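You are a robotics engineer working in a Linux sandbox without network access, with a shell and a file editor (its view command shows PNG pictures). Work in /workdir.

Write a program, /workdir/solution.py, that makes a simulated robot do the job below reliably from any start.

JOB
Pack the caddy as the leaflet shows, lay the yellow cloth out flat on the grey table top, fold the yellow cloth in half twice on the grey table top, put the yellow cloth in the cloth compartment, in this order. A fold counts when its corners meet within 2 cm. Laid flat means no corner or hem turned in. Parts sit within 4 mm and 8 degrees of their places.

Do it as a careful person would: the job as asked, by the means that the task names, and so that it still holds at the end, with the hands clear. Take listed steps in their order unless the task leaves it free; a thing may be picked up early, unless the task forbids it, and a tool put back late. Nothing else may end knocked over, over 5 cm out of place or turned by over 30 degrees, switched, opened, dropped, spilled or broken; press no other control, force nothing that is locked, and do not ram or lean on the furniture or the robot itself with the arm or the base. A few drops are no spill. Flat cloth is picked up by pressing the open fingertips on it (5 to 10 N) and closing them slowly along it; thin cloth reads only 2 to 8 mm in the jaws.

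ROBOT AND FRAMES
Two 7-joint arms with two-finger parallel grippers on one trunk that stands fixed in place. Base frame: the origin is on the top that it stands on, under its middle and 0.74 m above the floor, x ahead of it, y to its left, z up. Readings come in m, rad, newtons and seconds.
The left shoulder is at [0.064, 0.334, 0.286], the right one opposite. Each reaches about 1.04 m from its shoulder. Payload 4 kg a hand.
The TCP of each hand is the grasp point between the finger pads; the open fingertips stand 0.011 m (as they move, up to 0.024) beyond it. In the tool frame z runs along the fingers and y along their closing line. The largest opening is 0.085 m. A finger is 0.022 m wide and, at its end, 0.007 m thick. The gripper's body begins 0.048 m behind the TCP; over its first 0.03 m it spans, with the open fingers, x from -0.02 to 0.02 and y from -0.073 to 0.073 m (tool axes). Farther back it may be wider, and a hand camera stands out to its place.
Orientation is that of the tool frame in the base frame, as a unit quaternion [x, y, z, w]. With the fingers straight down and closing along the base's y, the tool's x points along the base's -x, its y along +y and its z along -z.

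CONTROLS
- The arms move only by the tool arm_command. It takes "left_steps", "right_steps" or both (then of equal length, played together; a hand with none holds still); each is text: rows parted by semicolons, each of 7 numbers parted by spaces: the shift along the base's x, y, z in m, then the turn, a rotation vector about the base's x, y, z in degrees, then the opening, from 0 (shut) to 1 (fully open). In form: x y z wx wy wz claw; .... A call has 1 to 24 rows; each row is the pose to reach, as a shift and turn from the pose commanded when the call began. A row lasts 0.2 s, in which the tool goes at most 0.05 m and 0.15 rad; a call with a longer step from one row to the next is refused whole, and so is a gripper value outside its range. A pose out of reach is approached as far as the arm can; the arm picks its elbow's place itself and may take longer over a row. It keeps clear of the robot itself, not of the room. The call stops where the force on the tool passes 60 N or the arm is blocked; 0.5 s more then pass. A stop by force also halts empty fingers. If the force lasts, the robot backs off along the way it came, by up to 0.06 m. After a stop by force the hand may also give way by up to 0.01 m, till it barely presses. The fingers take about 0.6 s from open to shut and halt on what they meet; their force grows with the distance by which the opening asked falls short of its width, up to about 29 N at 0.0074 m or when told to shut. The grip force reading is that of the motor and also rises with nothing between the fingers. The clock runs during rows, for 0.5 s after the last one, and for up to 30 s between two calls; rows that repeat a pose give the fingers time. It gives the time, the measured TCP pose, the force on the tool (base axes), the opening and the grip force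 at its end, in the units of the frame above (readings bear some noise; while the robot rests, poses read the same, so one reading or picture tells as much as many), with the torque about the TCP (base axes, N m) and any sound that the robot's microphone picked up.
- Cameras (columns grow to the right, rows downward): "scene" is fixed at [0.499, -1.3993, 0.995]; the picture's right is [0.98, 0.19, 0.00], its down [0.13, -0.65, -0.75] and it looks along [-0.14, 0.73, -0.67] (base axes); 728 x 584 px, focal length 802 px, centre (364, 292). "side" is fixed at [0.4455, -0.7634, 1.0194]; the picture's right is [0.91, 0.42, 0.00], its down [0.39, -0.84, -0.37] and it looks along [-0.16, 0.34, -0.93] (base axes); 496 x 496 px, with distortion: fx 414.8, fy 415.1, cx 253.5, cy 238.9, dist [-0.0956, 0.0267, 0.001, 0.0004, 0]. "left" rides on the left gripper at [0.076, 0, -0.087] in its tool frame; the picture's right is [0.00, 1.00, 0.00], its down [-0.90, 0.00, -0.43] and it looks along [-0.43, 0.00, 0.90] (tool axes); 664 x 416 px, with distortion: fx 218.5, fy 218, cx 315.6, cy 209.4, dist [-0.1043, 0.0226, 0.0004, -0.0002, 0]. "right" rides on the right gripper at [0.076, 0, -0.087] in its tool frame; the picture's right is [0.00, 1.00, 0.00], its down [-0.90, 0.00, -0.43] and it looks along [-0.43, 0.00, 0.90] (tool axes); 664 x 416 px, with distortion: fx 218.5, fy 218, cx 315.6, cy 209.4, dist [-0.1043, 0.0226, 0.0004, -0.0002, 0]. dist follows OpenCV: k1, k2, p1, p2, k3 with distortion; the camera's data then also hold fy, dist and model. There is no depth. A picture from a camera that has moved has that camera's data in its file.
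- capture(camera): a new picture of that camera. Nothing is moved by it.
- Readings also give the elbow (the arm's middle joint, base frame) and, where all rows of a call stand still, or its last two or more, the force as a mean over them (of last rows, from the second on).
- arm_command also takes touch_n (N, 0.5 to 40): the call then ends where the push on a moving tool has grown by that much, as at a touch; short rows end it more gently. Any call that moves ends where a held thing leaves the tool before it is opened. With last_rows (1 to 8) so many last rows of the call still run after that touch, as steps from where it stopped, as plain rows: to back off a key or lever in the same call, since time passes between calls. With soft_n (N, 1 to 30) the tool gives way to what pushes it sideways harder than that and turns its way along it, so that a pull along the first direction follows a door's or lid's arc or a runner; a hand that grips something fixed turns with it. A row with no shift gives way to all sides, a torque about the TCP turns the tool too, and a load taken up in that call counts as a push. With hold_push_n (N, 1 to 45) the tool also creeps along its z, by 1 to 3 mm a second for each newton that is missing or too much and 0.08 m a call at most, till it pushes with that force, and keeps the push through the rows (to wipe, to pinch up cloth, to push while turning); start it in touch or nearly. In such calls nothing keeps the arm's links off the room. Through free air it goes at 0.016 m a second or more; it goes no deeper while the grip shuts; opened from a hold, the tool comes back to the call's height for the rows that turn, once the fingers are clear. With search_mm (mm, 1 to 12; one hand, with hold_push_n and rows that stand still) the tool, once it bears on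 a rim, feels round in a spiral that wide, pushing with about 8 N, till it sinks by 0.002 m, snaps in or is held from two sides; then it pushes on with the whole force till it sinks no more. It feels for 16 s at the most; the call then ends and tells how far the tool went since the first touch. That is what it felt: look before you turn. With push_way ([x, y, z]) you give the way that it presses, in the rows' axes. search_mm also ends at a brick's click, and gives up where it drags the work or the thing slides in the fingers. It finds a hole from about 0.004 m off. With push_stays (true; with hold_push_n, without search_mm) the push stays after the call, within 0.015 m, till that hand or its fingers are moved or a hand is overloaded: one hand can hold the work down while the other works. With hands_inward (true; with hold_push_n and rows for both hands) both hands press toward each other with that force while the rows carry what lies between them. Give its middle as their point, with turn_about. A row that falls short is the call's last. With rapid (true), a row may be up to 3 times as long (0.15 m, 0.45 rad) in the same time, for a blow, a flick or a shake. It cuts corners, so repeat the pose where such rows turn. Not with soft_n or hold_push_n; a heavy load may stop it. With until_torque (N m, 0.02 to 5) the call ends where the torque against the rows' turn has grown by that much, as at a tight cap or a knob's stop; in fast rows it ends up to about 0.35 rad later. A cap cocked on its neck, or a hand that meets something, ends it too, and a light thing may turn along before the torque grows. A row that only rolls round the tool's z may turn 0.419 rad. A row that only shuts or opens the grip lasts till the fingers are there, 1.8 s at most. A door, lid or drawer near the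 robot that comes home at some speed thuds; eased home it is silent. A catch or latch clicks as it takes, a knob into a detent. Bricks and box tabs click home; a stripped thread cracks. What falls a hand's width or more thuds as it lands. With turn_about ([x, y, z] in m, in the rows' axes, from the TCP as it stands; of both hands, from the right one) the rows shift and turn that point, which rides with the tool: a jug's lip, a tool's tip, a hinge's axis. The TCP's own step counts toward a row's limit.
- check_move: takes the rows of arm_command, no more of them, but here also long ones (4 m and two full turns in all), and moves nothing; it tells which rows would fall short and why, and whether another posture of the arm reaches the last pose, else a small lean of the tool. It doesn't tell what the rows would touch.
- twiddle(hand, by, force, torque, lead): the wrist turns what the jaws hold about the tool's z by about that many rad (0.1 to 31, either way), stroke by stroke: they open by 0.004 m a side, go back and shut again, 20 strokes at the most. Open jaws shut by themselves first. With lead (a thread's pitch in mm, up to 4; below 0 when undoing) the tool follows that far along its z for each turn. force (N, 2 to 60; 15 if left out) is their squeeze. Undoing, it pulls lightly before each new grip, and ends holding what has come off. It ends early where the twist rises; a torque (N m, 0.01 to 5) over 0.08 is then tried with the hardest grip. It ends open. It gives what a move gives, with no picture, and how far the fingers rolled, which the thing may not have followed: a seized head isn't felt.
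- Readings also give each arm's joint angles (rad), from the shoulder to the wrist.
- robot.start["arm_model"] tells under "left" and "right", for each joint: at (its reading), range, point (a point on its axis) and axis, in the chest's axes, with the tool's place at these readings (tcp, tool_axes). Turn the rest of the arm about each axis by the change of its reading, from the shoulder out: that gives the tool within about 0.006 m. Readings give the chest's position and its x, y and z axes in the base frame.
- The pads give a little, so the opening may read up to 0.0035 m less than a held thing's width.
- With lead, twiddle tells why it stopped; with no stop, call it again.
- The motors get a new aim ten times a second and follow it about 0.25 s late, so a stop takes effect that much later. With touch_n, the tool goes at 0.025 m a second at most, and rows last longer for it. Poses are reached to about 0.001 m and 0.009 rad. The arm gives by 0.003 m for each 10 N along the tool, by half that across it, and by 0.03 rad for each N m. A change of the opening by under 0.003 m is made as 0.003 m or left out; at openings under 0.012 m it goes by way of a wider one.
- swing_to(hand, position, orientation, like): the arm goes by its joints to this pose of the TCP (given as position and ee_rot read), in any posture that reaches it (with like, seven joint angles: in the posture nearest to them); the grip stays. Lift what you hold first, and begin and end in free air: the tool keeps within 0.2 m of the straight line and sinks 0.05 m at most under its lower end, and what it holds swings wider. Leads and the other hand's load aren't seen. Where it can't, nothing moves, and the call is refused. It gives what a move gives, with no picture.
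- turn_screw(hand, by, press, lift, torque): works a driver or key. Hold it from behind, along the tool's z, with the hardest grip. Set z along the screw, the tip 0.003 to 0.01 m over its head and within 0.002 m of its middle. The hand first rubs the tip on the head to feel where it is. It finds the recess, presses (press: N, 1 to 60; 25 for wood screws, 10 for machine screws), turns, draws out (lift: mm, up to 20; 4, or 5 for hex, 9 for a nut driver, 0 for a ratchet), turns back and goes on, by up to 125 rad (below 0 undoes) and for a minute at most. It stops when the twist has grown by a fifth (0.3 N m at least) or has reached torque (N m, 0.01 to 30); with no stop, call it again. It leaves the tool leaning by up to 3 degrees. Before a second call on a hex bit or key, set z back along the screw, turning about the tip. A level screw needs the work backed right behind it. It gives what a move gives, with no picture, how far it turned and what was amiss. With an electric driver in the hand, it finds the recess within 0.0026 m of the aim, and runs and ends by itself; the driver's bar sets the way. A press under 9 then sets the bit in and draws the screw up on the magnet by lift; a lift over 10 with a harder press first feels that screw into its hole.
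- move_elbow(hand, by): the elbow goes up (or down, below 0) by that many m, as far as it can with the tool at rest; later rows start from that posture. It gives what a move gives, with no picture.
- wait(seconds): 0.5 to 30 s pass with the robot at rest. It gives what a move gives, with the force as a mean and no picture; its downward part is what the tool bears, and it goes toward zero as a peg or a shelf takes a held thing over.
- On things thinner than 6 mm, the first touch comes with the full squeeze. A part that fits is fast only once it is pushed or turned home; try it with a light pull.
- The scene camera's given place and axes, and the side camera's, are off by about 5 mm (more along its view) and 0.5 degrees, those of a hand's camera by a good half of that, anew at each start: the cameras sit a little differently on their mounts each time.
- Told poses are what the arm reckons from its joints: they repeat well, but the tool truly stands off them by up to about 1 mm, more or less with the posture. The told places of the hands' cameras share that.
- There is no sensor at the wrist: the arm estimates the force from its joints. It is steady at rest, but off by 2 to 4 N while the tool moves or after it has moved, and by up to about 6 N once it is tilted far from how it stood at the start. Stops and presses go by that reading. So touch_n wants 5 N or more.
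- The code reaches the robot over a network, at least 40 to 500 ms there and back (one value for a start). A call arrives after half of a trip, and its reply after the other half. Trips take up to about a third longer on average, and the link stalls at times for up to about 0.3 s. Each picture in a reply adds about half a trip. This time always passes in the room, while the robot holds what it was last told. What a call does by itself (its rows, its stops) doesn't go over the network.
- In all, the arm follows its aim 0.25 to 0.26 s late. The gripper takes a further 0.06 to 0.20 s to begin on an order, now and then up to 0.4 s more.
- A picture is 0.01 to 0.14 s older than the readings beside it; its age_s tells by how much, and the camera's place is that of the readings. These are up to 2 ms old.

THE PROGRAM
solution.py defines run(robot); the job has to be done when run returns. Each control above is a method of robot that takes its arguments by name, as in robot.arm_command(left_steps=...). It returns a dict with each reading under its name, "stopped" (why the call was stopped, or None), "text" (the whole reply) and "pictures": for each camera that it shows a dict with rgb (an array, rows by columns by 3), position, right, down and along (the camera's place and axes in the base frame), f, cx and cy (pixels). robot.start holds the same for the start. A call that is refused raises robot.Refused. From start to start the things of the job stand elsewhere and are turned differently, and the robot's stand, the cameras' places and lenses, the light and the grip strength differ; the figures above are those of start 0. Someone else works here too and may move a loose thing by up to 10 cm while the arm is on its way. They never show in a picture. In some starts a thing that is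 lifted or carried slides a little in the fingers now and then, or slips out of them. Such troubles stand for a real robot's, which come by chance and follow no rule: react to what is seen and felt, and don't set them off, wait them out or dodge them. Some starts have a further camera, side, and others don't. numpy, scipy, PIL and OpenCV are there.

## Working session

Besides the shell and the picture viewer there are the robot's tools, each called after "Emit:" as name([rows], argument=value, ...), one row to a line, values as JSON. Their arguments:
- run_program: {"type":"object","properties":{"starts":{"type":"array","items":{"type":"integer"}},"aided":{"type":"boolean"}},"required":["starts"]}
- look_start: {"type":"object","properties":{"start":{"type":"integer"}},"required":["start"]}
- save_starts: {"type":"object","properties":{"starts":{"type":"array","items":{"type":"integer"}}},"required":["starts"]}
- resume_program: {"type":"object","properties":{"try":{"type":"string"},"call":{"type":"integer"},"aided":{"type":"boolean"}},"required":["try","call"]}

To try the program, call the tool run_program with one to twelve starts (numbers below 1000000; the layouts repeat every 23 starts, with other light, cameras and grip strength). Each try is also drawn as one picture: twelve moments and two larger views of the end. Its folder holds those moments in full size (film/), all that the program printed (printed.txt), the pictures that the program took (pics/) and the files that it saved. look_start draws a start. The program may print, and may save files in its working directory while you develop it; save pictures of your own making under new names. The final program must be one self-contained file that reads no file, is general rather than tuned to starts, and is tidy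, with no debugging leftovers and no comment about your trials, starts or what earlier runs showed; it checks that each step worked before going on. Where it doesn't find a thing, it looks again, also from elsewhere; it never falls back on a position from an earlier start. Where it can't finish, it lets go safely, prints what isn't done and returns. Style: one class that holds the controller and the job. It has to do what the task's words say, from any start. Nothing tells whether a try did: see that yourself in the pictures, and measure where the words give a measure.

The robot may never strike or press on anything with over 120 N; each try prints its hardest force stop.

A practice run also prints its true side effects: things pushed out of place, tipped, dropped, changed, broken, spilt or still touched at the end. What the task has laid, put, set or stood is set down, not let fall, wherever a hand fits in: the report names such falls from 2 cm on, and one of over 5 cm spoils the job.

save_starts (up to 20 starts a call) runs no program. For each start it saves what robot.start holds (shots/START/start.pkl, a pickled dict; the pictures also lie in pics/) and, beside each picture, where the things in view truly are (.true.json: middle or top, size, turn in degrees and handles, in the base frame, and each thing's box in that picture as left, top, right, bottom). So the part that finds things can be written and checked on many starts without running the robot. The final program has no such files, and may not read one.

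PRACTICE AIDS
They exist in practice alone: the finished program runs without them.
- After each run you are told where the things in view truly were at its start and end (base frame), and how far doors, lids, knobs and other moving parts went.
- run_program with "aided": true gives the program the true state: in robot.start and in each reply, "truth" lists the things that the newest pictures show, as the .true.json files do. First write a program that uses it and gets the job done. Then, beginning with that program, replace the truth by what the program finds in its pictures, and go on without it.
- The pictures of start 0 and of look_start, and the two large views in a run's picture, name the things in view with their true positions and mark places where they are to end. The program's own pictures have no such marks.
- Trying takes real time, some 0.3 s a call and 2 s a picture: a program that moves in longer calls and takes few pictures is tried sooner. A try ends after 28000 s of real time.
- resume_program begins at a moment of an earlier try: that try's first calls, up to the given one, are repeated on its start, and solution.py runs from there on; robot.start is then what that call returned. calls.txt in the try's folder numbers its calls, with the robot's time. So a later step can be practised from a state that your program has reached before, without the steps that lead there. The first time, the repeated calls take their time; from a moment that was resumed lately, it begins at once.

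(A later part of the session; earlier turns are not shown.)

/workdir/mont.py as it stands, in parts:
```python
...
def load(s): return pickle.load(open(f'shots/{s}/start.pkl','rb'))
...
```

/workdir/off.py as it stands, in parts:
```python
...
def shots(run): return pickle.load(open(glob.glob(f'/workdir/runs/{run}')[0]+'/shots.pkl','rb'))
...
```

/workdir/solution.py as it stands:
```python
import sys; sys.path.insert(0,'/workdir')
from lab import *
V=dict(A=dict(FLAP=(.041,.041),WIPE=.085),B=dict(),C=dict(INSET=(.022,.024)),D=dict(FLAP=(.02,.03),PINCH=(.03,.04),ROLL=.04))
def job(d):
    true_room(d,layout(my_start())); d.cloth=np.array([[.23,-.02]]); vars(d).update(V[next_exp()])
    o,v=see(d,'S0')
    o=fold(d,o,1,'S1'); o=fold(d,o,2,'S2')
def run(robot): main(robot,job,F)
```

View /workdir/v/a.png

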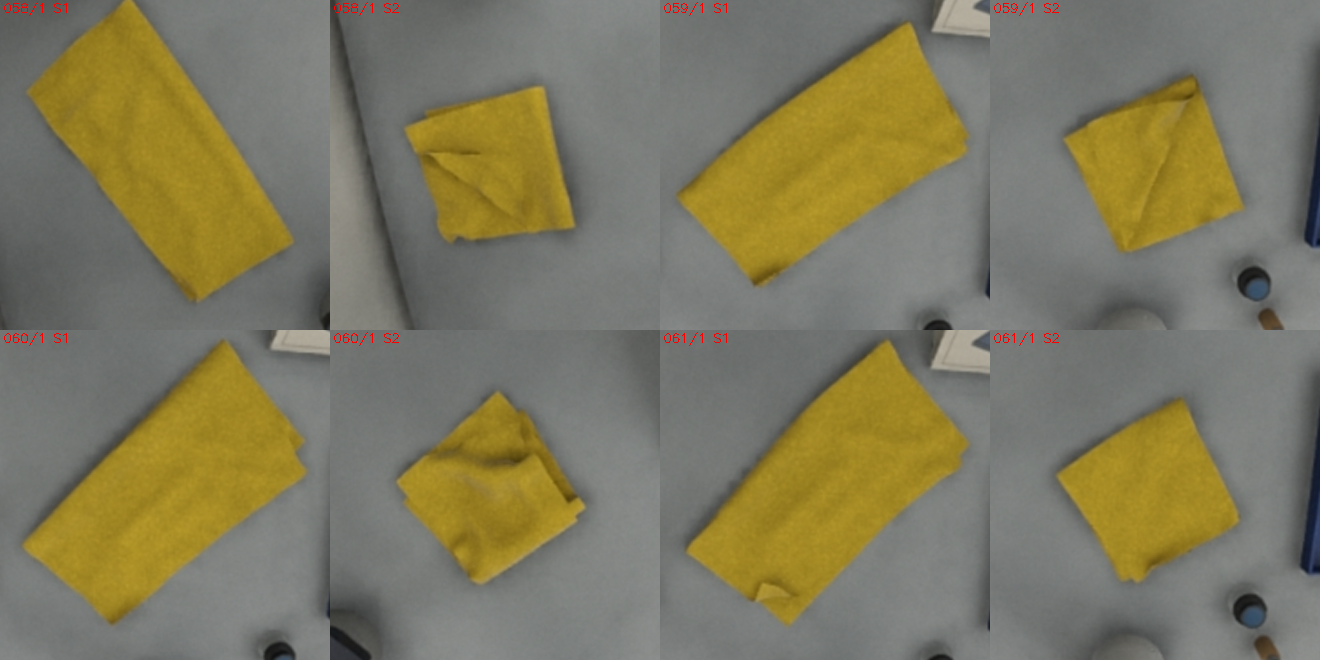

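```bash
cd /workdir && for d in runs/045_* runs/05[89]_* runs/06*; do echo $d $(grep -o 'rt=[0-9]*' $d/log.txt | cut -c4- | paste -sd+ | bc) $(stat -c '%y' $d/solution.py $d/log.txt $d/printed.txt| cut -c12-19) $(tail -1 $d/calls.txt | cut -c1-60); done; cat runs/061_start1/log.txt | sed -n 38,75p | cut -c1-200
```

```text
runs/045_start12 17:58:43 19:14:02 19:14:13 519 1538.4 s capture
runs/045_start13 17:57:57 18:19:10 18:19:10 246 493.2 s capture
runs/045_start14 17:57:56 18:32:53 18:32:53 384 866.4 s capture
runs/045_start15 17:57:57 18:44:47 18:44:47 476 1159.8 s capture
runs/045_start16 17:57:56 18:23:43 18:23:43 300 611.9 s capture
runs/045_start17 17:57:57 18:33:13 18:33:13 340 756.7 s capture
runs/045_start18 17:58:45 18:26:42 18:26:42 311 728.5 s capture
runs/045_start19 17:57:52 18:25:48 18:25:48 300 715.2 s capture
runs/045_start20 17:58:42 18:27:29 18:27:29 329 790.3 s capture
runs/045_start21 17:58:45 18:26:33 18:26:33 330 684.9 s capture
runs/045_start22 17:58:43 18:25:54 18:25:54 361 731.0 s capture
runs/045_start23 17:58:46 18:30:26 18:30:26 394 814.0 s capture
runs/058_start1 20:24:42 20:30:55 20:30:55 140 262.2 s capture
runs/059_start1 20:31:35 20:37:21 20:37:21 135 235.0 s capture
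runs/060_start1 20:38:03 20:44:35 20:44:35 132 233.6 s capture
runs/061_start1 20:45:24 20:52:22 20:52:22 136 238.6 s capture
[28]  t=155 rt=3 r n=3 p=[0.3925, -0.1577, 0.1096] F=[-2.4, 0.5, 1.3] w=0.0 g=14.7 q=[-0.1, 0.6, -0.8, 2.0, 0.6, 0.8, 2.0] ev=-0.05 
[29]  t=156 rt=5 l n=4 p=[0.132, -0.1516, 0.0281] F=[3.7, 2.8, 0.1] w=0.0 g=15.7 q=[1.4, 0.8, -0.1, 1.7, 0.1, 0.6, 1.7] ev=0.12 
[29]  t=156 rt=5 r n=4 p=[0.3932, -0.1577, 0.0272] F=[0.3, -0.9, 1.2] w=0.0 g=15.3 q=[0.0, 0.8, -0.6, 2.1, 0.8, 0.6, 1.8] ev=0.01 
[30]  t=157 rt=6 l n=2 p=[0.132, -0.1514, 0.0263] F=[3.3, 4.3, 6.2] w=0.0 g=16.7 q=[1.4, 0.8, -0.1, 1.7, 0.1, 0.6, 1.7] ev=0.12 
[30]  t=157 rt=6 r n=2 p=[0.3937, -0.1574, 0.0257] F=[-1.1, 0.8, 3.6] w=0.0 g=15.4 q=[0.0, 0.8, -0.6, 2.1, 0.8, 0.6, 1.8] ev=0.02 
[31]  t=160 rt=14 l n=9 p=[0.1314, -0.1814, 0.0213] F=[3.8, 2.7, 7.7] w=0.0616 g=2.5 q=[1.4, 0.8, -0.1, 1.6, 0.1, 0.7, 1.7] ev=0.11 
[31]  t=160 rt=14 r n=9 p=[0.3922, -0.186, 0.0208] F=[-1.5, 4.4, 5.5] w=0.0607 g=1.5 q=[-0.0, 0.8, -0.6, 2.1, 0.9, 0.6, 1.8] ev=0.00 
[32]  t=161 rt=5 l n=2 p=[0.1311, -0.1803, 0.1071] F=[4.7, 0.0, -0.9] w=0.0604 g=0.1 q=[1.4, 0.7, -0.1, 1.6, 0.1, 0.9, 1.7] ev=0.14 
[32]  t=161 rt=5 r n=2 p=[0.3924, -0.1877, 0.1084] F=[-0.1, 0.5, 0.5] w=0.06 g=0.1 q=[-0.2, 0.6, -0.8, 2.0, 0.6, 0.8, 2.0] ev=-0.07 
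[33]  t=164 rt=7 l n=15 p=[0.2995, 0.1651, 0.3601] F=[3.5, -0.2, -0.8] w=0.0604 g=0.0 q=[0.9, -0.1, 0.3, 1.8, 0.0, 1.4, 0.8] ev=0.28 
[34]  t=169 rt=9 r n=19 p=[0.2514, -0.1381, 0.3399] F=[-1.1, 0.0, -0.3] w=0.0852 g=0.0 q=[-0.0, -0.1, -0.7, 1.8, -0.1, 1.4, 0.1] ev=-0.23 
[35] swing t=172 rt=4 r n=1 p=[0.2511, -0.1376, 0.3395] F=[-1.6, -0.8, 0.7] w=0.0852 g=0.0 q=[0.7, -0.1, -0.1, 1.8, -0.0, 1.4, 0.0] ev=-0.23 
[36] cap 7 right S1 ([[0.125, -0.202, 0.005], [0.15, -0.142, 0.014], [0.389, -0.202, 0.001], [0.406, -0.192, 0.004]], 0.51)
[37] cap 8 scene  end ([[0.125, -0.202, 0.005], [0.15, -0.142, 0.014], [0.389, -0.202, 0.001], [0.406, -0.192, 0.004]], 0.51)
[38] cap 9 scene  before ([[0.125, -0.202, 0.005], [0.15, -0.142, 0.014], [0.389, -0.202, 0.001], [0.406, -0.192, 0.004]], 0.51)
[39]  t=181 rt=5 r n=15 p=[0.3473, -0.374, 0.3606] F=[-0.2, 0.4, 1.9] w=0.0852 g=0.0 q=[0.2, -0.1, 0.4, 1.8, 0.0, 1.4, -0.9] ev=-0.22 
[40]  t=184 rt=5 l n=11 p=[0.258, -0.1262, 0.1099] F=[1.8, 2.3, -1.4] w=0.0852 g=0.1 q=[1.3, 0.7, 0.2, 1.6, -0.1, 0.9, 0.5] ev=0.16 
[41]  t=185 rt=3 l n=4 p=[0.2594, -0.1257, 0.0147] F=[1.9, 0.2, 0.5] w=0.0852 g=0.1 q=[1.2, 0.8, 0.1, 1.7, -0.1, 0.7, 0.5] ev=0.15 
[42]  t=186 rt=5 l n=2 p=[0.2597, -0.1259, 0.0123] F=[1.7, 1.0, 5.5] w=0.0852 g=0.3 q=[1.2, 0.8, 0.1, 1.7, -0.1, 0.6, 0.5] ev=0.15 
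[43]  t=190 rt=21 l n=17 p=[0.2519, -0.1309, 0.0122] F=[4.6, 3.6, 7.3] w=0.0856 g=0.3 q=[1.4, 0.8, 0.4, 1.7, -0.5, 0.7, -0.5] ev=0.09 
[44]  t=191 rt=5 l n=3 p=[0.2504, -0.1301, 0.107] F=[3.1, -0.3, -2.1] w=0.0852 g=0.1 q=[1.5, 0.7, 0.5, 1.6, -0.4, 0.9, -0.5] ev=0.11 
[45]  t=195 rt=4 l n=12 p=[0.2996, 0.1666, 0.3592] F=[3.5, 1.0, -2.1] w=0.0852 g=0.0 q=[1.1, -0.1, 0.5, 1.8, 0.0, 1.5, 0.8] ev=0.29 
[46]  t=198 rt=4 r n=15 p=[0.2379, -0.1417, 0.3396] F=[-1.7, -0.4, 1.6] w=0.0852 g=0.0 q=[0.8, -0.1, -0.0, 1.9, 0.0, 1.4, -0.0] ev=-0.24 
[47] cap 10 right slid ([[0.277, -0.284, 0.005], [0.23, -0.24, 0.014], [0.366, -0.033, 0.001], [0.362, -0.014, 0.003]], 0.51)
[48] cap 11 scene  flat ([[0.277, -0.284, 0.005], [0.23, -0.24, 0.014], [0.366, -0.033, 0.001], [0.362, -0.014, 0.003]], 0.51)
[49]  t=204 rt=4 l n=13 p=[0.2949, 0.1363, 0.3091] F=[4.0, 3.8, 0.8] w=0.0764 g=0.0 q=[1.1, -0.0, 0.4, 1.9, 0.0, 1.3, 1.2] ev=0.28 
[49]  t=204 rt=4 r n=13 p=[0.3421, -0.0189, 0.1102] F=[-2.6, -0.6, 0.2] w=0.0396 g=0.1 q=[0.8, 0.6, 0.1, 1.8, -0.2, 0.9, -0.9] ev=0.04 
[50]  t=208 rt=4 l n=13 p=[0.2429, 0.017, 0.1098] F=[4.1, 1.0, 0.2] w=0.04 g=0.0 q=[1.2, 0.4, 0.2, 2.2, -0.1, 0.5, 2.5] ev=0.22 
[50]  t=208 rt=4 r n=13 p=[0.342, -0.0188, 0.1102] F=[-3.2, 1.5, -0.2] w=0.0396 g=0.0 q=[0.8, 0.6, 0.1, 1.8, -0.2, 0.9, -0.9] ev=0.04 
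[51]  t=209 rt=4 l n=4 p=[0.2439, 0.0168, 0.0274] F=[2.4, 1.2, 0.8] w=0.04 g=0.0 q=[1.1, 0.6, 0.1, 2.2, -0.1, 0.2, 2.5] ev=0.20 
[51]  t=209 rt=4 r n=4 p=[0.3418, -0.0202, 0.0275] F=[-0.7, 1.0, 1.7] w=0.0396 g=0.0 q=[0.8, 0.7, 0.1, 1.8, -0.3, 0.7, -0.8] ev=0.09 
[52]  t=210 rt=5 l n=2 p=[0.2437, 0.0167, 0.0242] F=[3.9, 3.9, 4.6] w=0.0404 g=1.0 q=[1.1, 0.6, 0.1, 2.2, -0.1, 0.2, 2.5] ev=0.20 
[52]  t=210 rt=5 r n=2 p=[0.3418, -0.0189, 0.0252] F=[-2.5, 1.6, 3.8] w=0.04 g=0.3 q=[0.8, 0.8, 0.0, 1.8, -0.3, 0.7, -0.8] ev=0.10 
[53]  t=213 rt=18 l n=10 p=[0.2387, -0.0031, 0.0257] F=[4.8, 3.9, 9.5] w=0.0024 g=19.9 q=[1.2, 0.6, 0.1, 2.2, -0.1, 0.2, 2.5] ev=0.19 
[53]  t=213 rt=18 r n=10 p=[0.3345, -0.0367, 0.027] F=[-1.4, 1.0, 7.9] w=0.0019 g=18.5 q=[0.7, 0.7, 0.0, 1.9, -0.3, 0.7, -0.8] ev=0.09 
[54]  t=214 rt=7 l n=2 p=[0.2381, -0.0024, 0.0261] F=[5.4, 1.2, 0.5] w=0.0024 g=19.9 q=[1.2, 0.6, 0.1, 2.2, -0.1, 0.2, 2.4] ev=0.19 
[54]  t=214 rt=7 r n=2 p=[0.3336, -0.0382, 0.0281] F=[-2.2, 2.0, 2.9] w=0.0019 g=18.4 q=[0.7, 0.7, 0.0, 1.9, -0.3, 0.7, -0.8] ev=0.09 
[55] cap 12 scene  pinched ([[0.279, -0.282, 0.005], [0.232, -0.237, 0.014], [0.35, -0.045, 0.011], [0.343, -0.042, 0.01]], 0.46)bash: bc: command not found
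bash: bc: command not found
bash: bc: command not found
bash: bc: command not found
bash: bc: command not found
bash: bc: command not found
bash: bc: command not found
bash: bc: command not found
bash: bc: command not found
bash: bc: command not found
bash: bc: command not found
bash: bc: command not found
bash: bc: command not found
bash: bc: command not found
bash: bc: command not found
bash: bc: command not found
```

```bash
cd /workdir && for r in 050 052 056; do echo == $r; cat runs/${r}_start1/printed.txt | cut -c1-170 | tail -22; done; for r in 052 054 055 056; do echo == $r; tail -n +3 runs/${r}_start1/solution.py | cut -c1-220; done
```

```text
== 050
 flat [[-141, 138, 6], [142, 130, 1], [144, -136, 3], [-140, -144, 4]] tips  [40.0, 85.2]
 pinched [[-111, 135, 0], [139, 130, 1], [140, -144, 5], [-114, -126, 13]] tips [[-118, 131, 4], [-114, -129, 3]] [1.6, 1.9]
 down [[114, 136, 10], [138, 131, 1], [147, -145, 5], [116, -122, 17]] tips [[113, 125, 9], [116, -125, 7]] [0.8, 1.9]
 off [[112, 139, 10], [138, 131, 1], [154, -144, 5], [123, -130, 23]] tips [[125, 125, 87], [127, -125, 87]] [24.0, 24.0]
S1 a0.51  end [[112, 140, 11], [140, 131, 1], [151, -147, 4], [146, -135, 3]] tips  [60.0, 83.3]
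[149. 290. 140. 290.] [13, 30, 266, 277, 278, 290] call 26
worth -0.116 margin -0.034 slide [ 0.002 -0.076  1.107] 0.0 5s
 before [[144, -47, 11], [133, -73, 1], [-145, -67, 4], [-133, -63, 3]] tips  [60.0, 83.3]
[13, 30, 266, 277, 278, 290]
slid a0.52 off by [0.001 0.001] [150. 289. 141. 291.] [13, 31, 268, 279, 280, 292]
worth 0.002 margin 0.010 [-0.45 -0.89] [0.1, 0.1]
 flat [[143, -46, 11], [132, -73, 1], [-148, -65, 4], [-135, -61, 4]] tips  [85.2, 83.3]
 pinched [[141, -46, 11], [131, -73, 1], [-123, -59, 8], [-122, -63, 14]] tips [[-122, -54, 3], [-117, 53, 3]] [2.4, 1.9]
 down [[148, -44, 8], [135, -71, 1], [115, -60, 18], [116, -60, 23]] tips [[116, -55, 13], [121, 57, 13]] [2.4, 1.6]
 off [[149, -46, 7], [135, -72, 1], [144, -62, 16], [147, -60, 10]] tips [[128, -61, 87], [132, 61, 87]] [24.4, 24.0]
S2 a0.27  end [[148, -50, 1], [132, -73, 1], [147, -67, 8], [145, -63, 4]] tips  [60.4, 85.2]
[152. 149. 147. 143.] [6, 15, 17, 17, 19, 29] call 58
stow margin 0.031 [ 4.97 -0.05  0.19]
 hang [[-123, -85, 18], [-36, -148, 21], [89, -93, 235], [47, -122, 5]] tips  [60.4, 2.4]
 down [[-122, -84, 14], [-32, -144, 30], [-47, 43, 31], [50, -115, 1]] tips  [60.4, 2.4]
bay a0.31  end [[-122, -84, 15], [-32, -144, 29], [-54, 52, 25], [50, -115, 1]] tips  [60.4, 85.2]
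[[-139.0, -104.0], [23.0, -178.0], [91.0, -55.0], [-46.0, 36.0]] [91, 110, 153, 176, 198, 199]
== 052
EXP 2
S0 a0.27 margin 0.012 [0.15 0.   0.   0.  ]
 flat [[82, 19, 1], [90, -9, 1], [94, 7, 8], [90, 8, 4]] tips  [60.4, 85.2]
g 0.8 low [[33, 0, 63], [36, -1, 57], [53, 1, 83], [44, -1, 73]] tips  [60.4, 3.6]
 hang [[-96, -2, 222], [-96, -2, 216], [-77, 0, 241], [-88, -2, 233]] tips  [60.4, 3.2]
 down [[74, -1, 19], [74, -2, 13], [93, 2, 38], [82, -1, 30]] tips  [60.4, 3.2]
bay a0.24  end [[78, 4, 17], [82, -9, 7], [96, 2, 32], [86, -9, 21]] tips  [60.4, 85.2]
[[-80.0, -76.0], [74.0, -85.0], [64.0, 70.0], [-55.0, 55.0]] [15, 16, 17, 18, 24, 31]
== 056
EXP abc
S0 a0.24  start [[-20, -4, 17], [-16, -17, 7], [-2, -7, 32], [-12, -17, 21]] tips  [60.4, 85.2]
m 0.05 a [[-5, -2, 9], [2, -18, 7], [11, -17, 13], [4, -21, 10]] tips  [60.4, 70.3]
[5, 8, 11, 18, 21, 22]
m 0.004 b [[-5, 1, 9], [2, -17, 7], [9, -17, 14], [4, -20, 10]] tips  [60.4, 75.1]
[5, 7, 10, 20, 23, 24]
m 0.011 c [[-5, 2, 9], [2, -17, 7], [9, -16, 14], [4, -20, 10]] tips  [60.4, 4.0]
[5, 8, 10, 21, 24, 24]
S1 a0.27  end [[-5, 2, 9], [2, -17, 7], [9, -16, 14], [4, -20, 10]] tips  [60.4, 85.2]
[5, 8, 10, 21, 24, 24]
== 052
def job(d):
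    true_room(d,layout(my_start())); d.cloth=np.array([[.2,-.1]]); x=next_exp()
    o,v=see(d,'S0'); fr=frame_of(o); K=d.own().mean(0); fr=np.roll(fr,-np.linalg.norm(fr-K,axis=1).argmin(),0)
    i=unit(fr[2]-fr[0]); e=unit(fr[1]-fr[0]); n=across(e)
    if x=='1': carry(d,fr,Grip(fr[0]+i*(.045-.025),i,.05,i*.025),.05)
    if x=='2': carry(d,fr,Grip(fr[0]+i*.03,across(i),.085,np.zeros(2)))
    if x=='3': carry(d,fr,Grip(fr[0]+e*.035+n*(.035-.022),n,.044,n*.022),.05,((.14,.15),(.1,.09),(.04,.03),(0,.01)),False,.2)
    if x=='4': carry(d,fr,Grip(fr[0]+i*.045,i,.04,i*.02))
    if x=='5': carry(d,fr,Grip(fr[0]+e*.07+n*(.035-.022),n,.044,n*.022),.05,((.14,.15),(.1,.09),(.04,.03),(0,.01)),False,.2)
def run(robot): main(robot,job,F)
== 054
def job(d):
    true_room(d,layout(my_start())); d.cloth=np.array([[.2,-.1]]); x=next_exp()
    o,v=see(d,'S0'); fr=frame_of(o); K=d.own().mean(0); fr=np.roll(fr,-np.linalg.norm(fr-K,axis=1).argmin(),0)
    i=unit(fr[2]-fr[0]); e=unit(fr[1]-fr[0]); n=across(e)
    if x=='1': carry(d,fr,Grip(fr[0]+i*(.045-.025),i,.05,i*.025),.05)
    if x=='2': carry(d,fr,Grip(fr[0]+i*.03,across(i),.085,np.zeros(2)))
    if x=='3': carry(d,fr,Grip(fr[0]+e*.035+n*(.035-.022),n,.044,n*.022),.05,((.14,.15),(.1,.09),(.04,.03),(0,.01)),False,.2)
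    if x=='4': carry(d,fr,Grip(fr[0]+i*.045,i,.04,i*.02))
    if x=='5': carry(d,fr,Grip(fr[0]+e*.07+n*(.035-.022),n,.044,n*.022),.05,((.14,.15),(.1,.09),(.04,.03),(0,.01)),False,.2)
def run(robot): main(robot,job,F)
== 055
def job(d):
    true_room(d,layout(my_start())); d.cloth=np.array([[.2,-.1]]); x=next_exp()
    o,v=see(d,'S0'); fr=frame_of(o); K=d.own().mean(0); fr=np.roll(fr,-np.linalg.norm(fr-K,axis=1).argmin(),0)
    i=unit(fr[2]-fr[0]); e=unit(fr[1]-fr[0]); n=across(e)
    if x=='1': carry(d,fr,Grip(fr[0]+i*(.045-.025),i,.05,i*.025),.05)
    if x=='2': carry(d,fr,Grip(fr[0]+i*.03,across(i),.085,np.zeros(2)))
    if x=='3': carry(d,fr,Grip(fr[0]+e*.035+n*(.035-.022),n,.044,n*.022),.05,((.14,.15),(.1,.09),(.04,.03),(0,.01)),False,.2)
    if x=='4': carry(d,fr,Grip(fr[0]+i*.045,i,.04,i*.02))
    if x=='5': carry(d,fr,Grip(fr[0]+e*.07+n*(.035-.022),n,.044,n*.022),.05,((.14,.15),(.1,.09),(.04,.03),(0,.01)),False,.2)
def run(robot): main(robot,job,F)
== 056
def one(d,p,yaw,w,w2=None):
    tips=level([p,p],CADDY_FLOOR); _,m,P=d.plan_hands({'right':tips},{'right':np.full(2,yaw)},{'right':(w,w2 or w)},steady=True); print('m',round(m,3),end=''); return P['right'][0]
def job(d):
    true_room(d,layout(my_start())); d.cloth=placed(d.caddy,BAY_MIDDLE)[None]; x=next_exp()
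    o,v=see(d,'S0'); fr=frame_of(o); K=d.own().mean(0); fr=np.roll(fr,-np.linalg.norm(fr-K,axis=1).argmin(),0)
    K=nearest(o,K+3*(K-fr.mean(0))); i=unit(fr.mean(0)-K); d.ref=K; d.f=-i; d.trace('start')
    for c in x:
        if c=='a':
            d.spread({'right':one(d,K+i*.075,angle_of(across(i)),0)},-i,.07)
        if c=='b':
            p=one(d,K+i*.04,angle_of(i),.03,.07); d.come_down({'right':p},6); q=np.tile(d.pose('right'),(7,1)); q[:,6]=np.linspace(.03,.075,7); q[:,2]+=tip_reach(q[:,6])-tip_reach(.03); d.play({'right':q},hold_push_n=6);
        if c=='c':
            d.come_down({'right':one(d,K+i*.012,angle_of(i),.004)},10); d.robot.wait(seconds=8); d.rise(['right'],HOVER)
        d.trace(c); print(gap(d))
    o,v=see(d,'S1'); d.trace('end'); print(gap(d))
def run(robot): main(robot,job,F)
```

```bash
cd /workdir && grep -h -E '^(flat|f1|f2)' runs/045_start*/printed.txt | cut -c1-140; cat src_bak_045/i_fold.py | head -50
```

```text
flat [201] [[94, -175, 1], [-175, -91, 1], [-93, 179, 1], [175, 88, 1]] 0.98 |5:50
f1 [216] [[9, -143, 7], [3, -135, 2], [-6, 145, 2], [-5, 134, 1]] 0.5 [141. 285. 142. 291.]|6:26
f2 w0.045 [232] [[-3, 4, 1], [14, -7, 4], [-5, -1, 2], [-6, 5, 1]] 0.26 [146. 141. 150. 147.]|7:23
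flat [338] [[95, -172, 4], [-165, -98, 10], [-100, 175, 5], [170, 94, 1]] 0.98 |16:49
f1 [355] [[10, -144, 2], [3, -135, 10], [-8, 144, 2], [-5, 135, 1]] 0.49 [135. 282. 147. 288.]|17:26
f2 w0.075 [370] [[-18, 9, 1], [13, 8, 1], [2, -11, 6], [4, -6, 3]] 0.26 [156. 142. 142. 146.]|18:22
flat [432] [[101, -169, 1], [-168, -101, 11], [-102, 169, 1], [167, 101, 1]] 0.98 |21:50
f1 [446] [[-18, 143, 1], [13, 114, 1], [15, -121, 14], [-9, -137, 1]] 0.49 [143. 287. 144. 286.]|22:27
f2 w0.06 [461] [[-2, -7, 8], [6, 24, 2], [-10, -3, 1], [6, -14, 7]] 0.27 [149. 157. 143. 146.]|23:19
flat [250] [[176, 99, 7], [-100, 167, 5], [-170, -98, 12], [93, -167, 1]] 0.96 |8:51
f1 [264] [[-10, -147, 6], [-9, -136, 1], [13, 147, 1], [6, 136, 4]] 0.5 [143. 301. 146. 278.]|9:32
f2 w0.045 [286] [[-3, 55, 5], [-29, -13, 1], [-15, -112, 16], [47, 69, 3]] 0.32 [196. 171. 183. 163.]|10:27
flat [297] [[105, -170, 7], [168, 102, 3], [-105, 170, 7], [-170, -101, 1]] 0.97 |13:50
f1 [311] [[-9, 141, 8], [8, -137, 8], [8, -143, 1], [-7, 139, 3]] 0.5 [143. 287. 143. 284.]|14:27
f2 w0.075 [326] [[-2, 7, 6], [11, -14, 1], [-8, -2, 9], [-1, 9, 5]] 0.27 [165. 154. 140. 144.]|15:22
flat [265] [[86, -179, 6], [174, 94, 1], [-94, 170, 6], [-166, -84, 19]] 0.97 |10:51
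f1 [280] [[-17, 152, 4], [-19, -133, 1], [11, -126, 1], [25, 107, 3]] 0.5 [146. 284. 145. 284.]|11:25
f2 w0.06 [297] [[4, 10, 6], [-13, 1, 22], [-7, 0, 13], [16, -11, 14]] 0.24 [142. 138. 152. 142.]|12:20
flat [254] [[106, -170, 1], [163, 104, 9], [-102, 169, 5], [-168, -103, 1]] 0.97 |8:50
f1 [269] [[-3, -142, 1], [3, 138, 1], [5, 140, 9], [-5, -135, 1]] 0.5 [143. 288. 144. 284.]|9:26
f2 w0.045 [286] [[-12, -4, 1], [-14, 10, 1], [-6, 8, 10], [32, -15, 2]] 0.26 [145. 137. 153. 146.]|10:24
flat [283] [[137, -136, 5], [137, 133, 18], [-140, 140, 5], [-134, -138, 1]] 0.96 |11:50
f1 [298] [[-8, -131, 3], [23, 119, 3], [-8, 146, 4], [-7, -134, 5]] 0.5 [141. 288. 147. 280.]|12:25
f2 w0.075 [313] [[-3, -5, 10], [-7, 25, 1], [-4, 0, 27], [14, -20, 4]] 0.25 [149. 126. 167. 139.]|13:26
flat [285] [[-134, -152, 4], [145, -125, 1], [136, 148, 1], [-148, 130, 1]] 0.97 |12:50
f1 [299] [[-3, 137, 1], [-1, 130, 5], [-19, -151, 1], [23, -117, 2]] 0.5 [141. 291. 146. 284.]|13:30
f2 w0.06 [316] [[-3, -29, 1], [17, 17, 1], [13, 41, 1], [-27, -29, 1]] 0.3 [150. 195. 186. 145.]|14:24
flat [316] [[-145, -133, 1], [-134, 147, 1], [144, 133, 1], [134, -147, 1]] 0.96 |7:48
f1 [331] [[0, 144, 1], [7, 139, 1], [-1, -141, 2], [-6, -142, 3]] 0.48 [285. 142. 281. 136.]|8:25
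f2 w0.045 [346] [[-7, 4, 2], [-7, 7, 1], [-3, -3, 1], [17, -8, 3]] 0.25 [142. 140. 146. 141.]|9:23
flat [351] [[93, -176, 2], [171, 90, 1], [-89, 178, 2], [-175, -93, 9]] 0.98 |15:51
f1 [365] [[-16, 147, 2], [-6, -130, 1], [2, -138, 1], [19, 121, 2]] 0.51 [143. 289. 147. 291.]|16:27
f2 w0.075 [380] [[15, 29, 1], [0, 25, 1], [-27, -16, 1], [12, -37, 14]] 0.27 [147. 175. 152. 141.]|17:22

    # ---- Folding and stowing ----

    def plan_fold(self, outline, opening, inset, longer):
        """A plan to lift the cloth by the line across the middle of its long sides and to lay it down doubled.

        The forward half ends underneath and goes round the outside of the bend, so it is made longer.
        A corner that curls is best put there.
        """
        frame = frame_of(outline)
        gaps = np.array([np.linalg.norm(nearest(outline, point) - point) for point in frame])
        plans = []
        for turn in range(4):
            (a, b, c, d), curls = np.roll(frame, turn, 0), np.roll(gaps, turn)
            length, width = np.linalg.norm(b + c - a - d) / 2, np.linalg.norm(c + d - a - b) / 2
            if length < 0.2:
                continue
            forward, line = unit(b + c - a - d), unit(c + d - a - b)
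            grips = [Grip(end / 2 + sign * inset * line - longer * forward, across(line), opening, np.zeros(2))
                     for end, sign in ((a + b, 1), (c + d, -1))]
            shape = np.array([(side * width / 4, back, 0.05 if abs(side) == 2 else 0.01)
                              for side in range(-2, 3) for back in (-0.02, 0.05, 0.12)])
            plan = self.plan_lay(grips, frame.mean(0), forward, shape, (length - opening) / 2, self.FOLD_DRAGS, width < 0.2)
            if plan:
                plans.append((plan["worth"] + max(curls[1:3]) - max(curls[[0, 3]]), plan))
        return max(plans, key=lambda item: item[0], default=(0, None))[1]

    def fold(self, outline, size, *settings):
        """Fold the cloth in half. Gives its new outline if that has the size wanted, else None."""
        plan = self.plan_fold(outline, *settings)
        if plan is None or not self.lift(plan):
            return None
        self.lay(plan)
        self.crease = plan["forward"]
        outline, _ = self.see_cloth()
        return outline

    def stow(self, outline):
        """Carry the folded cloth to its compartment."""
        frame = frame_of(outline)
        sides = [unit(side) for side in frame + np.roll(frame, 1, 0) - 2 * frame.mean(0)]
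        crease = max(sides, key=lambda side: side @ self.crease)
        offset = self.STOW_OFFSET * crease
        opening = self.STOW_OPENING
        closing = across(crease) if self.STOW_ALONG else crease
        bay = placed(self.caddy, BAY_MIDDLE)
        plans = []
        for quarter in range(4):
            turned = (self.caddy[2] - angle_of(crease) + quarter * np.pi / 2 + np.pi) % (2 * np.pi) - np.pi
            start, end = frame.mean(0) + offset, placed(np.r_[bay, turned], offset)
```

```bash
cd /workdir && for k in 17 21; do echo == $k; head -2 runs/045_start$k/printed.txt | cut -c1-200; grep -n -E 'stop|block|force|left the|F=\[[^]]*[0-9]{2}\.' runs/045_start$k/log.txt | head -40 | awk -F: '$1<130' | cut -c1-250 | tail -12; done
```

```text
== 17
the arm was stopped with the lens cleaner bottle in its fingers
packed 165s []|0:19a|1:38A|2:44A|3:33a|4:34a|5:42A|6:41A|7:71A|8:96g9s|9:96g10s|10:96g10A|11:97g7s|12:97g4
31:[29]  t=53 rt=6 r n=14 p=[0.5016, -0.3663, 0.0518] F=[-1.0, -1.1, 0.7] w=0.0409 g=32.0 q=[-0.5, 0.8, -0.7, 1.8, 0.7, 0.8, 1.4] ev=-0.12 stopped in row 14 (right hand): the force on the tool changed by as much as was asked; the commanded
47:[45]  t=75 rt=6 r n=14 p=[0.4558, -0.4148, 0.0534] F=[-0.1, -1.8, 1.4] w=0.0409 g=32.3 q=[-0.7, 0.7, -0.5, 2.1, 0.3, 0.4, 0.9] ev=-0.18 stopped in row 14 (right hand): the force on the tool changed by as much as was asked; the commanded
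63:[61]  t=95 rt=4 r n=14 p=[0.5503, -0.4028, 0.0803] F=[-0.4, -1.0, 2.2] w=0.0281 g=32.4 q=[-0.3, 0.7, -0.2, 1.6, 0.1, 0.8, -0.5] ev=-0.06 stopped in row 9 (right hand): the force on the tool changed by as much as was asked; the commanded 
64:[62]  t=101 rt=11 r n=2 p=[0.5467, -0.3999, 0.0622] F=[0.8, -2.2, 1.9] w=0.0281 g=32.2 q=[-0.2, 0.7, -0.2, 1.7, 0.1, 0.8, -0.5] ev=-0.05 stopped in row 2 (right hand): it sank and bears again, or is held from two sides; the commanded pos
80:[78]  t=123 rt=6 r n=14 p=[0.5212, -0.4342, 0.0545] F=[-1.3, -1.0, 0.9] w=0.022 g=32.2 q=[-0.5, 0.8, -0.4, 1.7, 0.4, 0.7, 0.7] ev=-0.11 stopped in row 14 (right hand): the force on the tool changed by as much as was asked; the commanded
96:[94]  t=145 rt=4 r n=14 p=[0.4835, -0.4754, 0.0976] F=[-0.2, -1.8, 0.6] w=0.0281 g=31.6 q=[-0.7, 0.7, -0.0, 1.8, -0.7, 0.8, -0.9] ev=-0.17 stopped in row 8 (right hand): the force on the tool changed by as much as was asked; the commanded 
97:[95]  t=150 rt=10 r n=2 p=[0.4855, -0.4745, 0.0795] F=[-0.1, -1.2, 1.5] w=0.0281 g=31.8 q=[-0.7, 0.7, -0.0, 1.8, -0.7, 0.8, -0.9] ev=-0.17 stopped in row 2 (right hand): it sank and bears again, or is held from two sides; the commanded pos
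109:[107]  t=165 rt=2 r n=7 p=[0.2503, -0.3467, 0.119] F=[1.5, -0.2, -0.7] w=0.0197 g=32.2 q=[-0.4, 0.3, -0.3, 2.3, 0.0, 0.8, -0.3] ev=-0.15 stopped in row 5 (right hand): the held thing left the tool; the commanded pose is now the measured 
== 21
the arm was stopped with the lens cleaner bottle in its fingers
packed 202s []|0:22a|1:27A|2:29A|3:49A|4:90g45s|5:92g43s|6:94g40s|7:94g39F|8:79A|9:95g14s|10:96g10s|11:97g9
32:[30]  t=60 rt=5 r n=14 p=[0.5126, -0.5083, 0.0588] F=[0.0, 1.9, 2.9] w=0.0405 g=32.5 q=[-0.4, 0.8, -0.5, 1.7, 0.9, 1.0, 0.7] ev=-0.09 stopped in row 14 (right hand): the force on the tool changed by as much as was asked; the commanded
48:[46]  t=84 rt=5 r n=14 p=[0.5521, -0.4673, 0.0526] F=[-0.5, 0.2, 1.9] w=0.0412 g=32.9 q=[-0.5, 0.9, -0.5, 1.5, 0.6, 0.9, 0.6] ev=-0.11 stopped in row 14 (right hand): the force on the tool changed by as much as was asked; the commanded
64:[62]  t=108 rt=4 r n=14 p=[0.4724, -0.4877, 0.0819] F=[0.1, -1.4, 1.7] w=0.0276 g=33.2 q=[-0.5, 1.0, -0.3, 1.1, 0.2, 1.6, -0.2] ev=-0.10 stopped in row 9 (right hand): the force on the tool changed by as much as was asked; the commanded 
65:[63]  t=117 rt=17 r n=2 p=[0.4676, -0.4854, 0.0637] F=[-0.5, -1.6, 2.5] w=0.0276 g=32.4 q=[-0.5, 1.1, -0.3, 1.2, 0.2, 1.6, -0.2] ev=-0.09 stopped in row 2 (right hand): it sank and bears again, or is held from two sides; the commanded pos
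97:[95]  t=160 rt=4 r n=14 p=[0.4878, -0.4494, 0.0723] F=[-0.7, -0.4, 3.0] w=0.0221 g=33.1 q=[-0.6, 0.7, -0.5, 1.8, 0.5, 0.8, 0.7] ev=-0.16 stopped in row 8 (right hand): the force on the tool changed by as much as was asked; the commanded 
98:[96]  t=163 rt=6 r n=2 p=[0.4874, -0.4488, 0.0551] F=[-1.1, 0.1, 2.5] w=0.0221 g=32.4 q=[-0.6, 0.7, -0.5, 1.8, 0.5, 0.7, 0.7] ev=-0.15 stopped in row 2 (right hand): it sank and bears again, or is held from two sides; the commanded pos
114:[112]  t=186 rt=6 r n=14 p=[0.5187, -0.4136, 0.08] F=[-0.3, 0.3, 1.3] w=0.0281 g=33.5 q=[-0.6, 0.7, -0.6, 1.7, 0.5, 0.8, 0.8] ev=-0.13 stopped in row 14 (right hand): the force on the tool changed by as much as was asked; the commanded
126:[124]  t=202 rt=2 r n=7 p=[0.3643, -0.5871, 0.1215] F=[-0.7, -0.1, -2.0] w=0.0196 g=33.0 q=[-0.8, 0.5, -0.1, 1.9, 0.1, 0.7, -0.3] ev=-0.20 stopped in row 5 (right hand): the held thing left the tool; the commanded pose is now the measured 
```

```bash
cd /workdir && sed -n 107,113p runs/045_start17/log.txt | cut -c1-130; sed -n 124,130p runs/045_start21/log.txt | cut -c1-130; cat > t23.py <<'E'
import pickle,sys,numpy as np
def hist(run,name,lo=0,hi=999):
    last=None
    for i,s in enumerate(pickle.load(open(f'runs/{run}/shots.pkl','rb'))):
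        t=[a for a in s['truth'] or [] if a['name']==name]
        if t and lo<=s['n']<=hi:
            t=t[0]; cur=(np.round(t['centre'],3).tolist(),t.get('size'),t.get('yaw'))
            if last is None or np.abs(np.subtract(cur[0],last[0])).max()>.0015: print(run,name,'shot',i,'call',s['n'],*cur); last=cur
if __name__=='__main__': hist(sys.argv[1].replace('/','_start'),sys.argv[2])
E
python3 t23.py 045/17 'lens cleaner bottle'; python3 t23.py 045/21 'lens cleaner bottle';python3 t23.py 045/20 'air blower';python3 t23.py 045/12 'air blower'; python3 t23.py 045/21 leaflet
```

```text
[105]  t=162 rt=1 r n=1 p=[0.2512, -0.3476, 0.0614] F=[0.8, 0.6, 0.9] w=0.0548 g=0.0 q=[-0.4, 0.5, -0.2, 2.4, 0.1, 0.6, -0.3] ev=-
[106]  t=164 rt=1 r n=1 p=[0.2501, -0.3472, 0.0612] F=[0.3, 0.3, 1.5] w=0.0336 g=31.2 q=[-0.4, 0.5, -0.2, 2.4, 0.1, 0.6, -0.3] ev=
[107]  t=165 rt=2 r n=7 p=[0.2503, -0.3467, 0.119] F=[1.5, -0.2, -0.7] w=0.0197 g=32.2 q=[-0.4, 0.3, -0.3, 2.3, 0.0, 0.8, -0.3] ev
[108]  t=166 rt=2 l n=3 p=[0.2989, 0.1658, 0.3605] F=[1.7, -1.1, 1.1] w=0.0853 g=0.0 q=[0.7, -0.1, 0.1, 1.7, 0.0, 1.5, 0.8] ev=0.2
[109]  t=169 rt=3 r n=11 p=[0.1226, -0.125, 0.3402] F=[0.5, -0.4, 0.0] w=0.0847 g=0.1 q=[0.1, -0.4, -0.8, 1.9, -0.3, 1.5, 0.0] ev=
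[110] cap 28 right S0 ([[0.035, -0.149, 0.001], [0.096, -0.113, 0.001], [0.261, -0.09, 0.001], [0.154, -0.15, 0.018]], 0.19)
[111]  t=176 rt=6 l n=3 p=[0.2989, 0.167, 0.3593] F=[0.5, -1.4, -0.1] w=0.0853 g=0.1 q=[0.7, -0.1, 0.1, 1.7, 0.0, 1.5, 0.8] ev=0.2
[122]  t=199 rt=1 r n=1 p=[0.3642, -0.5871, 0.0589] F=[-0.6, -0.3, 1.6] w=0.0547 g=0.0 q=[-0.8, 0.6, -0.1, 2.0, 0.1, 0.5, -0.3] ev
[123]  t=201 rt=2 r n=1 p=[0.3645, -0.5882, 0.0592] F=[-0.4, -0.9, 1.8] w=0.0336 g=32.8 q=[-0.8, 0.6, -0.1, 2.0, 0.1, 0.6, -0.3] e
[124]  t=202 rt=2 r n=7 p=[0.3643, -0.5871, 0.1215] F=[-0.7, -0.1, -2.0] w=0.0196 g=33.0 q=[-0.8, 0.5, -0.1, 1.9, 0.1, 0.7, -0.3] 
[125]  t=203 rt=2 l n=3 p=[0.2993, 0.1666, 0.3602] F=[-0.7, -1.6, -1.3] w=0.0851 g=0.0 q=[0.7, -0.1, 0.1, 1.7, 0.0, 1.5, 0.8] ev=0
[126]  t=208 rt=5 r n=19 p=[0.1191, -0.2167, 0.34] F=[-0.4, -1.0, 0.2] w=0.0851 g=0.0 q=[0.1, -0.6, -0.4, 2.1, -0.2, 1.6, 0.4] ev=
[127] cap 33 right S0 ([[0.031, -0.179, 0.001], [0.105, -0.221, 0.001], [0.258, -0.199, 0.001], [0.097, -0.261, 0.003]], 0.22)
[128]  t=209 rt=1 l n=3 p=[0.2993, 0.1666, 0.3602] F=[-0.7, -1.6, -1.4] w=0.0851 g=0.0 q=[0.7, -0.1, 0.1, 1.7, 0.0, 1.5, 0.8] ev=0
045_start17 lens cleaner bottle shot 0 call 4 [0.247, -0.345, 0.044] [0.034, 0.034, 0.088] -49.0
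045_start17 lens cleaner bottle shot 28 call 110 [0.307, -0.261, 0.017] [0.034, 0.034, 0.088] -65.0
045_start17 lens cleaner bottle shot 34 call 212 [0.312, -0.272, 0.017] [0.034, 0.034, 0.088] -65.0
045_start21 lens cleaner bottle shot 0 call 4 [0.365, -0.588, 0.044] [0.034, 0.034, 0.088] -81.0
045_start21 lens cleaner bottle shot 33 call 127 [0.46, -0.583, 0.017] [0.034, 0.034, 0.088] 149.0
045_start20 air blower shot 0 call 4 [0.427, -0.61, 0.049] [0.048, 0.048, 0.098] -36.0
045_start20 air blower shot 35 call 128 [0.427, -0.61, 0.047] [0.048, 0.048, 0.098] -36.0
045_start20 air blower shot 36 call 133 [0.693, -0.502, 0.165] [0.048, 0.048, 0.098] -116.0
045_start20 air blower shot 37 call 135 [0.419, -0.458, 0.165] [0.048, 0.048, 0.098] -172.0
045_start20 air blower shot 38 call 137 [0.321, -0.38, 0.166] [0.048, 0.048, 0.098] -172.0
045_start20 air blower shot 39 call 142 [0.308, -0.335, 0.049] [0.048, 0.048, 0.098] -172.0
045_start12 air blower shot 0 call 4 [0.649, -0.655, 0.049] [0.048, 0.048, 0.098] -101.0
045_start12 air blower shot 31 call 119 [0.649, -0.655, 0.047] [0.048, 0.048, 0.098] -101.0
045_start12 air blower shot 32 call 124 [0.683, -0.496, 0.166] [0.048, 0.048, 0.098] -161.0
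045_start12 air blower shot 33 call 130 [0.661, -0.49, 0.062] [0.048, 0.048, 0.098] -161.0
045_start21 leaflet shot 0 call 4 [0.667, -0.247, 0.133] [0.42, 0.193, 0.265] -43.0
045_start21 leaflet shot 51 call 330 [0.692, -0.291, 0.133] [0.42, 0.193, 0.265] -34.0
```

```bash
cd /workdir && sed -n 131,146p runs/045_start20/log.txt | cut -c1-100,150-240; echo; sed -n 121,134p runs/045_start12/log.txt | cut -c1-100,150-240; python3 t23.py 045/20 'optics caddy';python3 t23.py 045/12 'optics caddy'; cat > t24.py <<'E'
import pickle,sys,cv2,numpy as np
T=[]
for a in sys.argv[2:]:
    r,ix=a.split(':'); S=pickle.load(open('runs/'+r.replace('/','_start')+'/shots.pkl','rb'))
    for i in ix.split(','):
        im=np.ascontiguousarray(S[int(i)]['pic']['rgb']); im=cv2.resize(im,(440,276),interpolation=cv2.INTER_AREA); cv2.putText(im,f'{r}:{i}',(3,12),0,.45,(255,0,0),1); T.append(im)
c=int(sys.argv[1])
while len(T)%c: T.append(T[0]*0)
cv2.imwrite('v/a.png',np.vstack([np.hstack(T[i:i+c]) for i in range(0,len(T),c)])[...,::-1])
E
python3 t24.py 3 045/20:36,37,38,39 045/12:32,33
```

```text
[129]  t=266 rt=2 r n=1 p=[0.4275, -0.6105, 0.0453] F=[-1.3, 1.2, 3.5] w=0.0684 g=0.0 q=[-1.0, 0.8, 
[130]  t=268 rt=3 r n=1 p=[0.4293, -0.6101, 0.0489] F=[-2.0, -0.4, 11.7] w=0.0407 g=21.8 q=[-1.0, 0.
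[131]  t=270 rt=4 r n=7 p=[0.4274, -0.6089, 0.1586] F=[-2.7, 1.5, -2.8] w=0.0407 g=22.1 q=[-1.1, 0.6
[132]  t=274 rt=7 r n=13 p=[0.6922, -0.5035, 0.1651] F=[-2.8, 2.1, -0.9] w=0.0407 g=22.4 q=[-0.4, 1.
[133] cap 36 right  ([[0.052, -0.116, 0.001], [0.128, -0.157, 0.001], [0.271, -0.132, 0.001], [0.133
[134]  t=278 rt=5 r n=10 p=[0.4173, -0.4597, 0.1677] F=[-2.8, 2.3, -0.2] w=0.0403 g=21.1 q=[-0.4, 0.
[135] cap 37 right  ([[0.052, -0.116, 0.001], [0.128, -0.157, 0.001], [0.271, -0.132, 0.001], [0.133
[136]  t=282 rt=5 r n=5 p=[0.3202, -0.3816, 0.1687] F=[-1.8, 1.9, -1.4] w=0.0403 g=21.1 q=[-0.3, 0.1
[137] cap 38 right  ([[0.052, -0.116, 0.001], [0.128, -0.157, 0.001], [0.271, -0.132, 0.001], [0.133
[138]  t=286 rt=4 r n=5 p=[0.3077, -0.3378, 0.0952] F=[-0.8, 1.8, -1.4] w=0.0403 g=21.3 q=[-0.2, 0.3
[139]  t=289 rt=5 r n=14 p=[0.3068, -0.3376, 0.054] F=[-1.3, 3.3, -0.6] w=0.0403 g=21.2 q=[-0.1, 0.4
[140]  t=291 rt=3 r n=1 p=[0.3064, -0.3368, 0.0539] F=[-0.6, 2.5, -0.8] w=0.0565 g=0.0 q=[-0.1, 0.4,
[141]  t=293 rt=2 r n=5 p=[0.3068, -0.3376, 0.1544] F=[0.7, 1.9, -0.7] w=0.0565 g=0.1 q=[-0.2, 0.1, 
[142] cap 39 right  ([[0.052, -0.116, 0.001], [0.128, -0.157, 0.001], [0.271, -0.132, 0.001], [0.133
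[143]  t=295 rt=2 l n=3 p=[0.2993, 0.166, 0.3599] F=[0.7, -0.2, 0.3] w=0.0853 g=0.0 q=[0.6, -0.1, 0.
[144]  t=300 rt=4 r n=17 p=[0.1438, -0.1535, 0.3404] F=[-0.9, 1.0, 1.0] w=0.0853 g=0.1 q=[0.3, -0.3,

[119] cap 31 right  ([[0.107, -0.186, 0.001], [0.173, -0.155, 0.001], [0.326, -0.14, 0.001], [0.212,
[120]  t=208 rt=1 r n=1 p=[0.6503, -0.6537, 0.0456] F=[1.3, -0.8, 2.8] w=0.0688 g=0.0 q=[-0.7, 1.2, 
[121]  t=210 rt=2 r n=1 p=[0.6507, -0.6538, 0.0494] F=[0.3, -1.3, 6.4] w=0.0409 g=19.1 q=[-0.7, 1.2,
[122]  t=212 rt=3 r n=7 p=[0.6499, -0.6514, 0.1574] F=[0.2, 0.2, -0.5] w=0.0409 g=20.3 q=[-0.6, 1.1,
[123]  t=214 rt=5 r n=10 p=[0.6832, -0.4969, 0.1659] F=[0.2, -1.3, -2.3] w=0.0409 g=19.5 q=[-0.4, 0.
[124] cap 32 right  ([[0.107, -0.186, 0.001], [0.173, -0.155, 0.001], [0.326, -0.14, 0.001], [0.212,
[125]  t=217 rt=4 r n=5 p=[0.6465, -0.4827, 0.0928] F=[-0.9, 0.4, 0.3] w=0.0409 g=19.5 q=[-0.4, 0.9,
[126]  t=220 rt=4 r n=14 p=[0.6464, -0.4831, 0.0718] F=[2.0, -1.7, -0.7] w=0.0403 g=19.4 q=[-0.4, 0. row 11 (right hand): the force on the tool changed by as much as was asked; the commanded
[127]  t=226 rt=12 r n=2 p=[0.651, -0.4852, 0.0646] F=[0.8, -1.1, 0.7] w=0.0403 g=18.9 q=[-0.4, 1.0,ow 2 (right hand): it sank and bears again, or is held from two sides; the commanded pos
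[128]  t=227 rt=2 r n=1 p=[0.651, -0.4851, 0.0646] F=[0.6, -0.2, 1.1] w=0.0567 g=0.0 q=[-0.4, 1.0, -
[129]  t=228 rt=2 r n=5 p=[0.6506, -0.4851, 0.1647] F=[-0.1, -0.7, -3.3] w=0.0567 g=0.0 q=[-0.4, 0.9
[130] cap 33 right  ([[0.107, -0.186, 0.001], [0.173, -0.155, 0.001], [0.326, -0.14, 0.001], [0.212,
[131]  t=230 rt=1 l n=3 p=[0.2988, 0.167, 0.3599] F=[-0.6, 0.3, -1.1] w=0.0853 g=0.1 q=[0.5, -0.1, -
[132]  t=234 rt=4 r n=19 p=[0.201, -0.1829, 0.3397] F=[0.0, -0.3, -0.6] w=0.0853 g=0.1 q=[-0.1, -0.3
045_start20 optics caddy shot 0 call 4 [0.524, -0.461, 0.014] [0.316, 0.204, 0.028] -42.0
045_start20 optics caddy shot 21 call 73 [0.524, -0.459, 0.014] [0.316, 0.204, 0.028] -42.0
045_start12 optics caddy shot 0 call 4 [0.52, -0.439, 0.014] [0.316, 0.204, 0.028] -47.0
045_start12 optics caddy shot 21 call 80 [0.522, -0.439, 0.014] [0.316, 0.204, 0.028] -48.0
045_start12 optics caddy shot 33 call 130 [0.519, -0.438, 0.014] [0.316, 0.204, 0.028] -47.0
```

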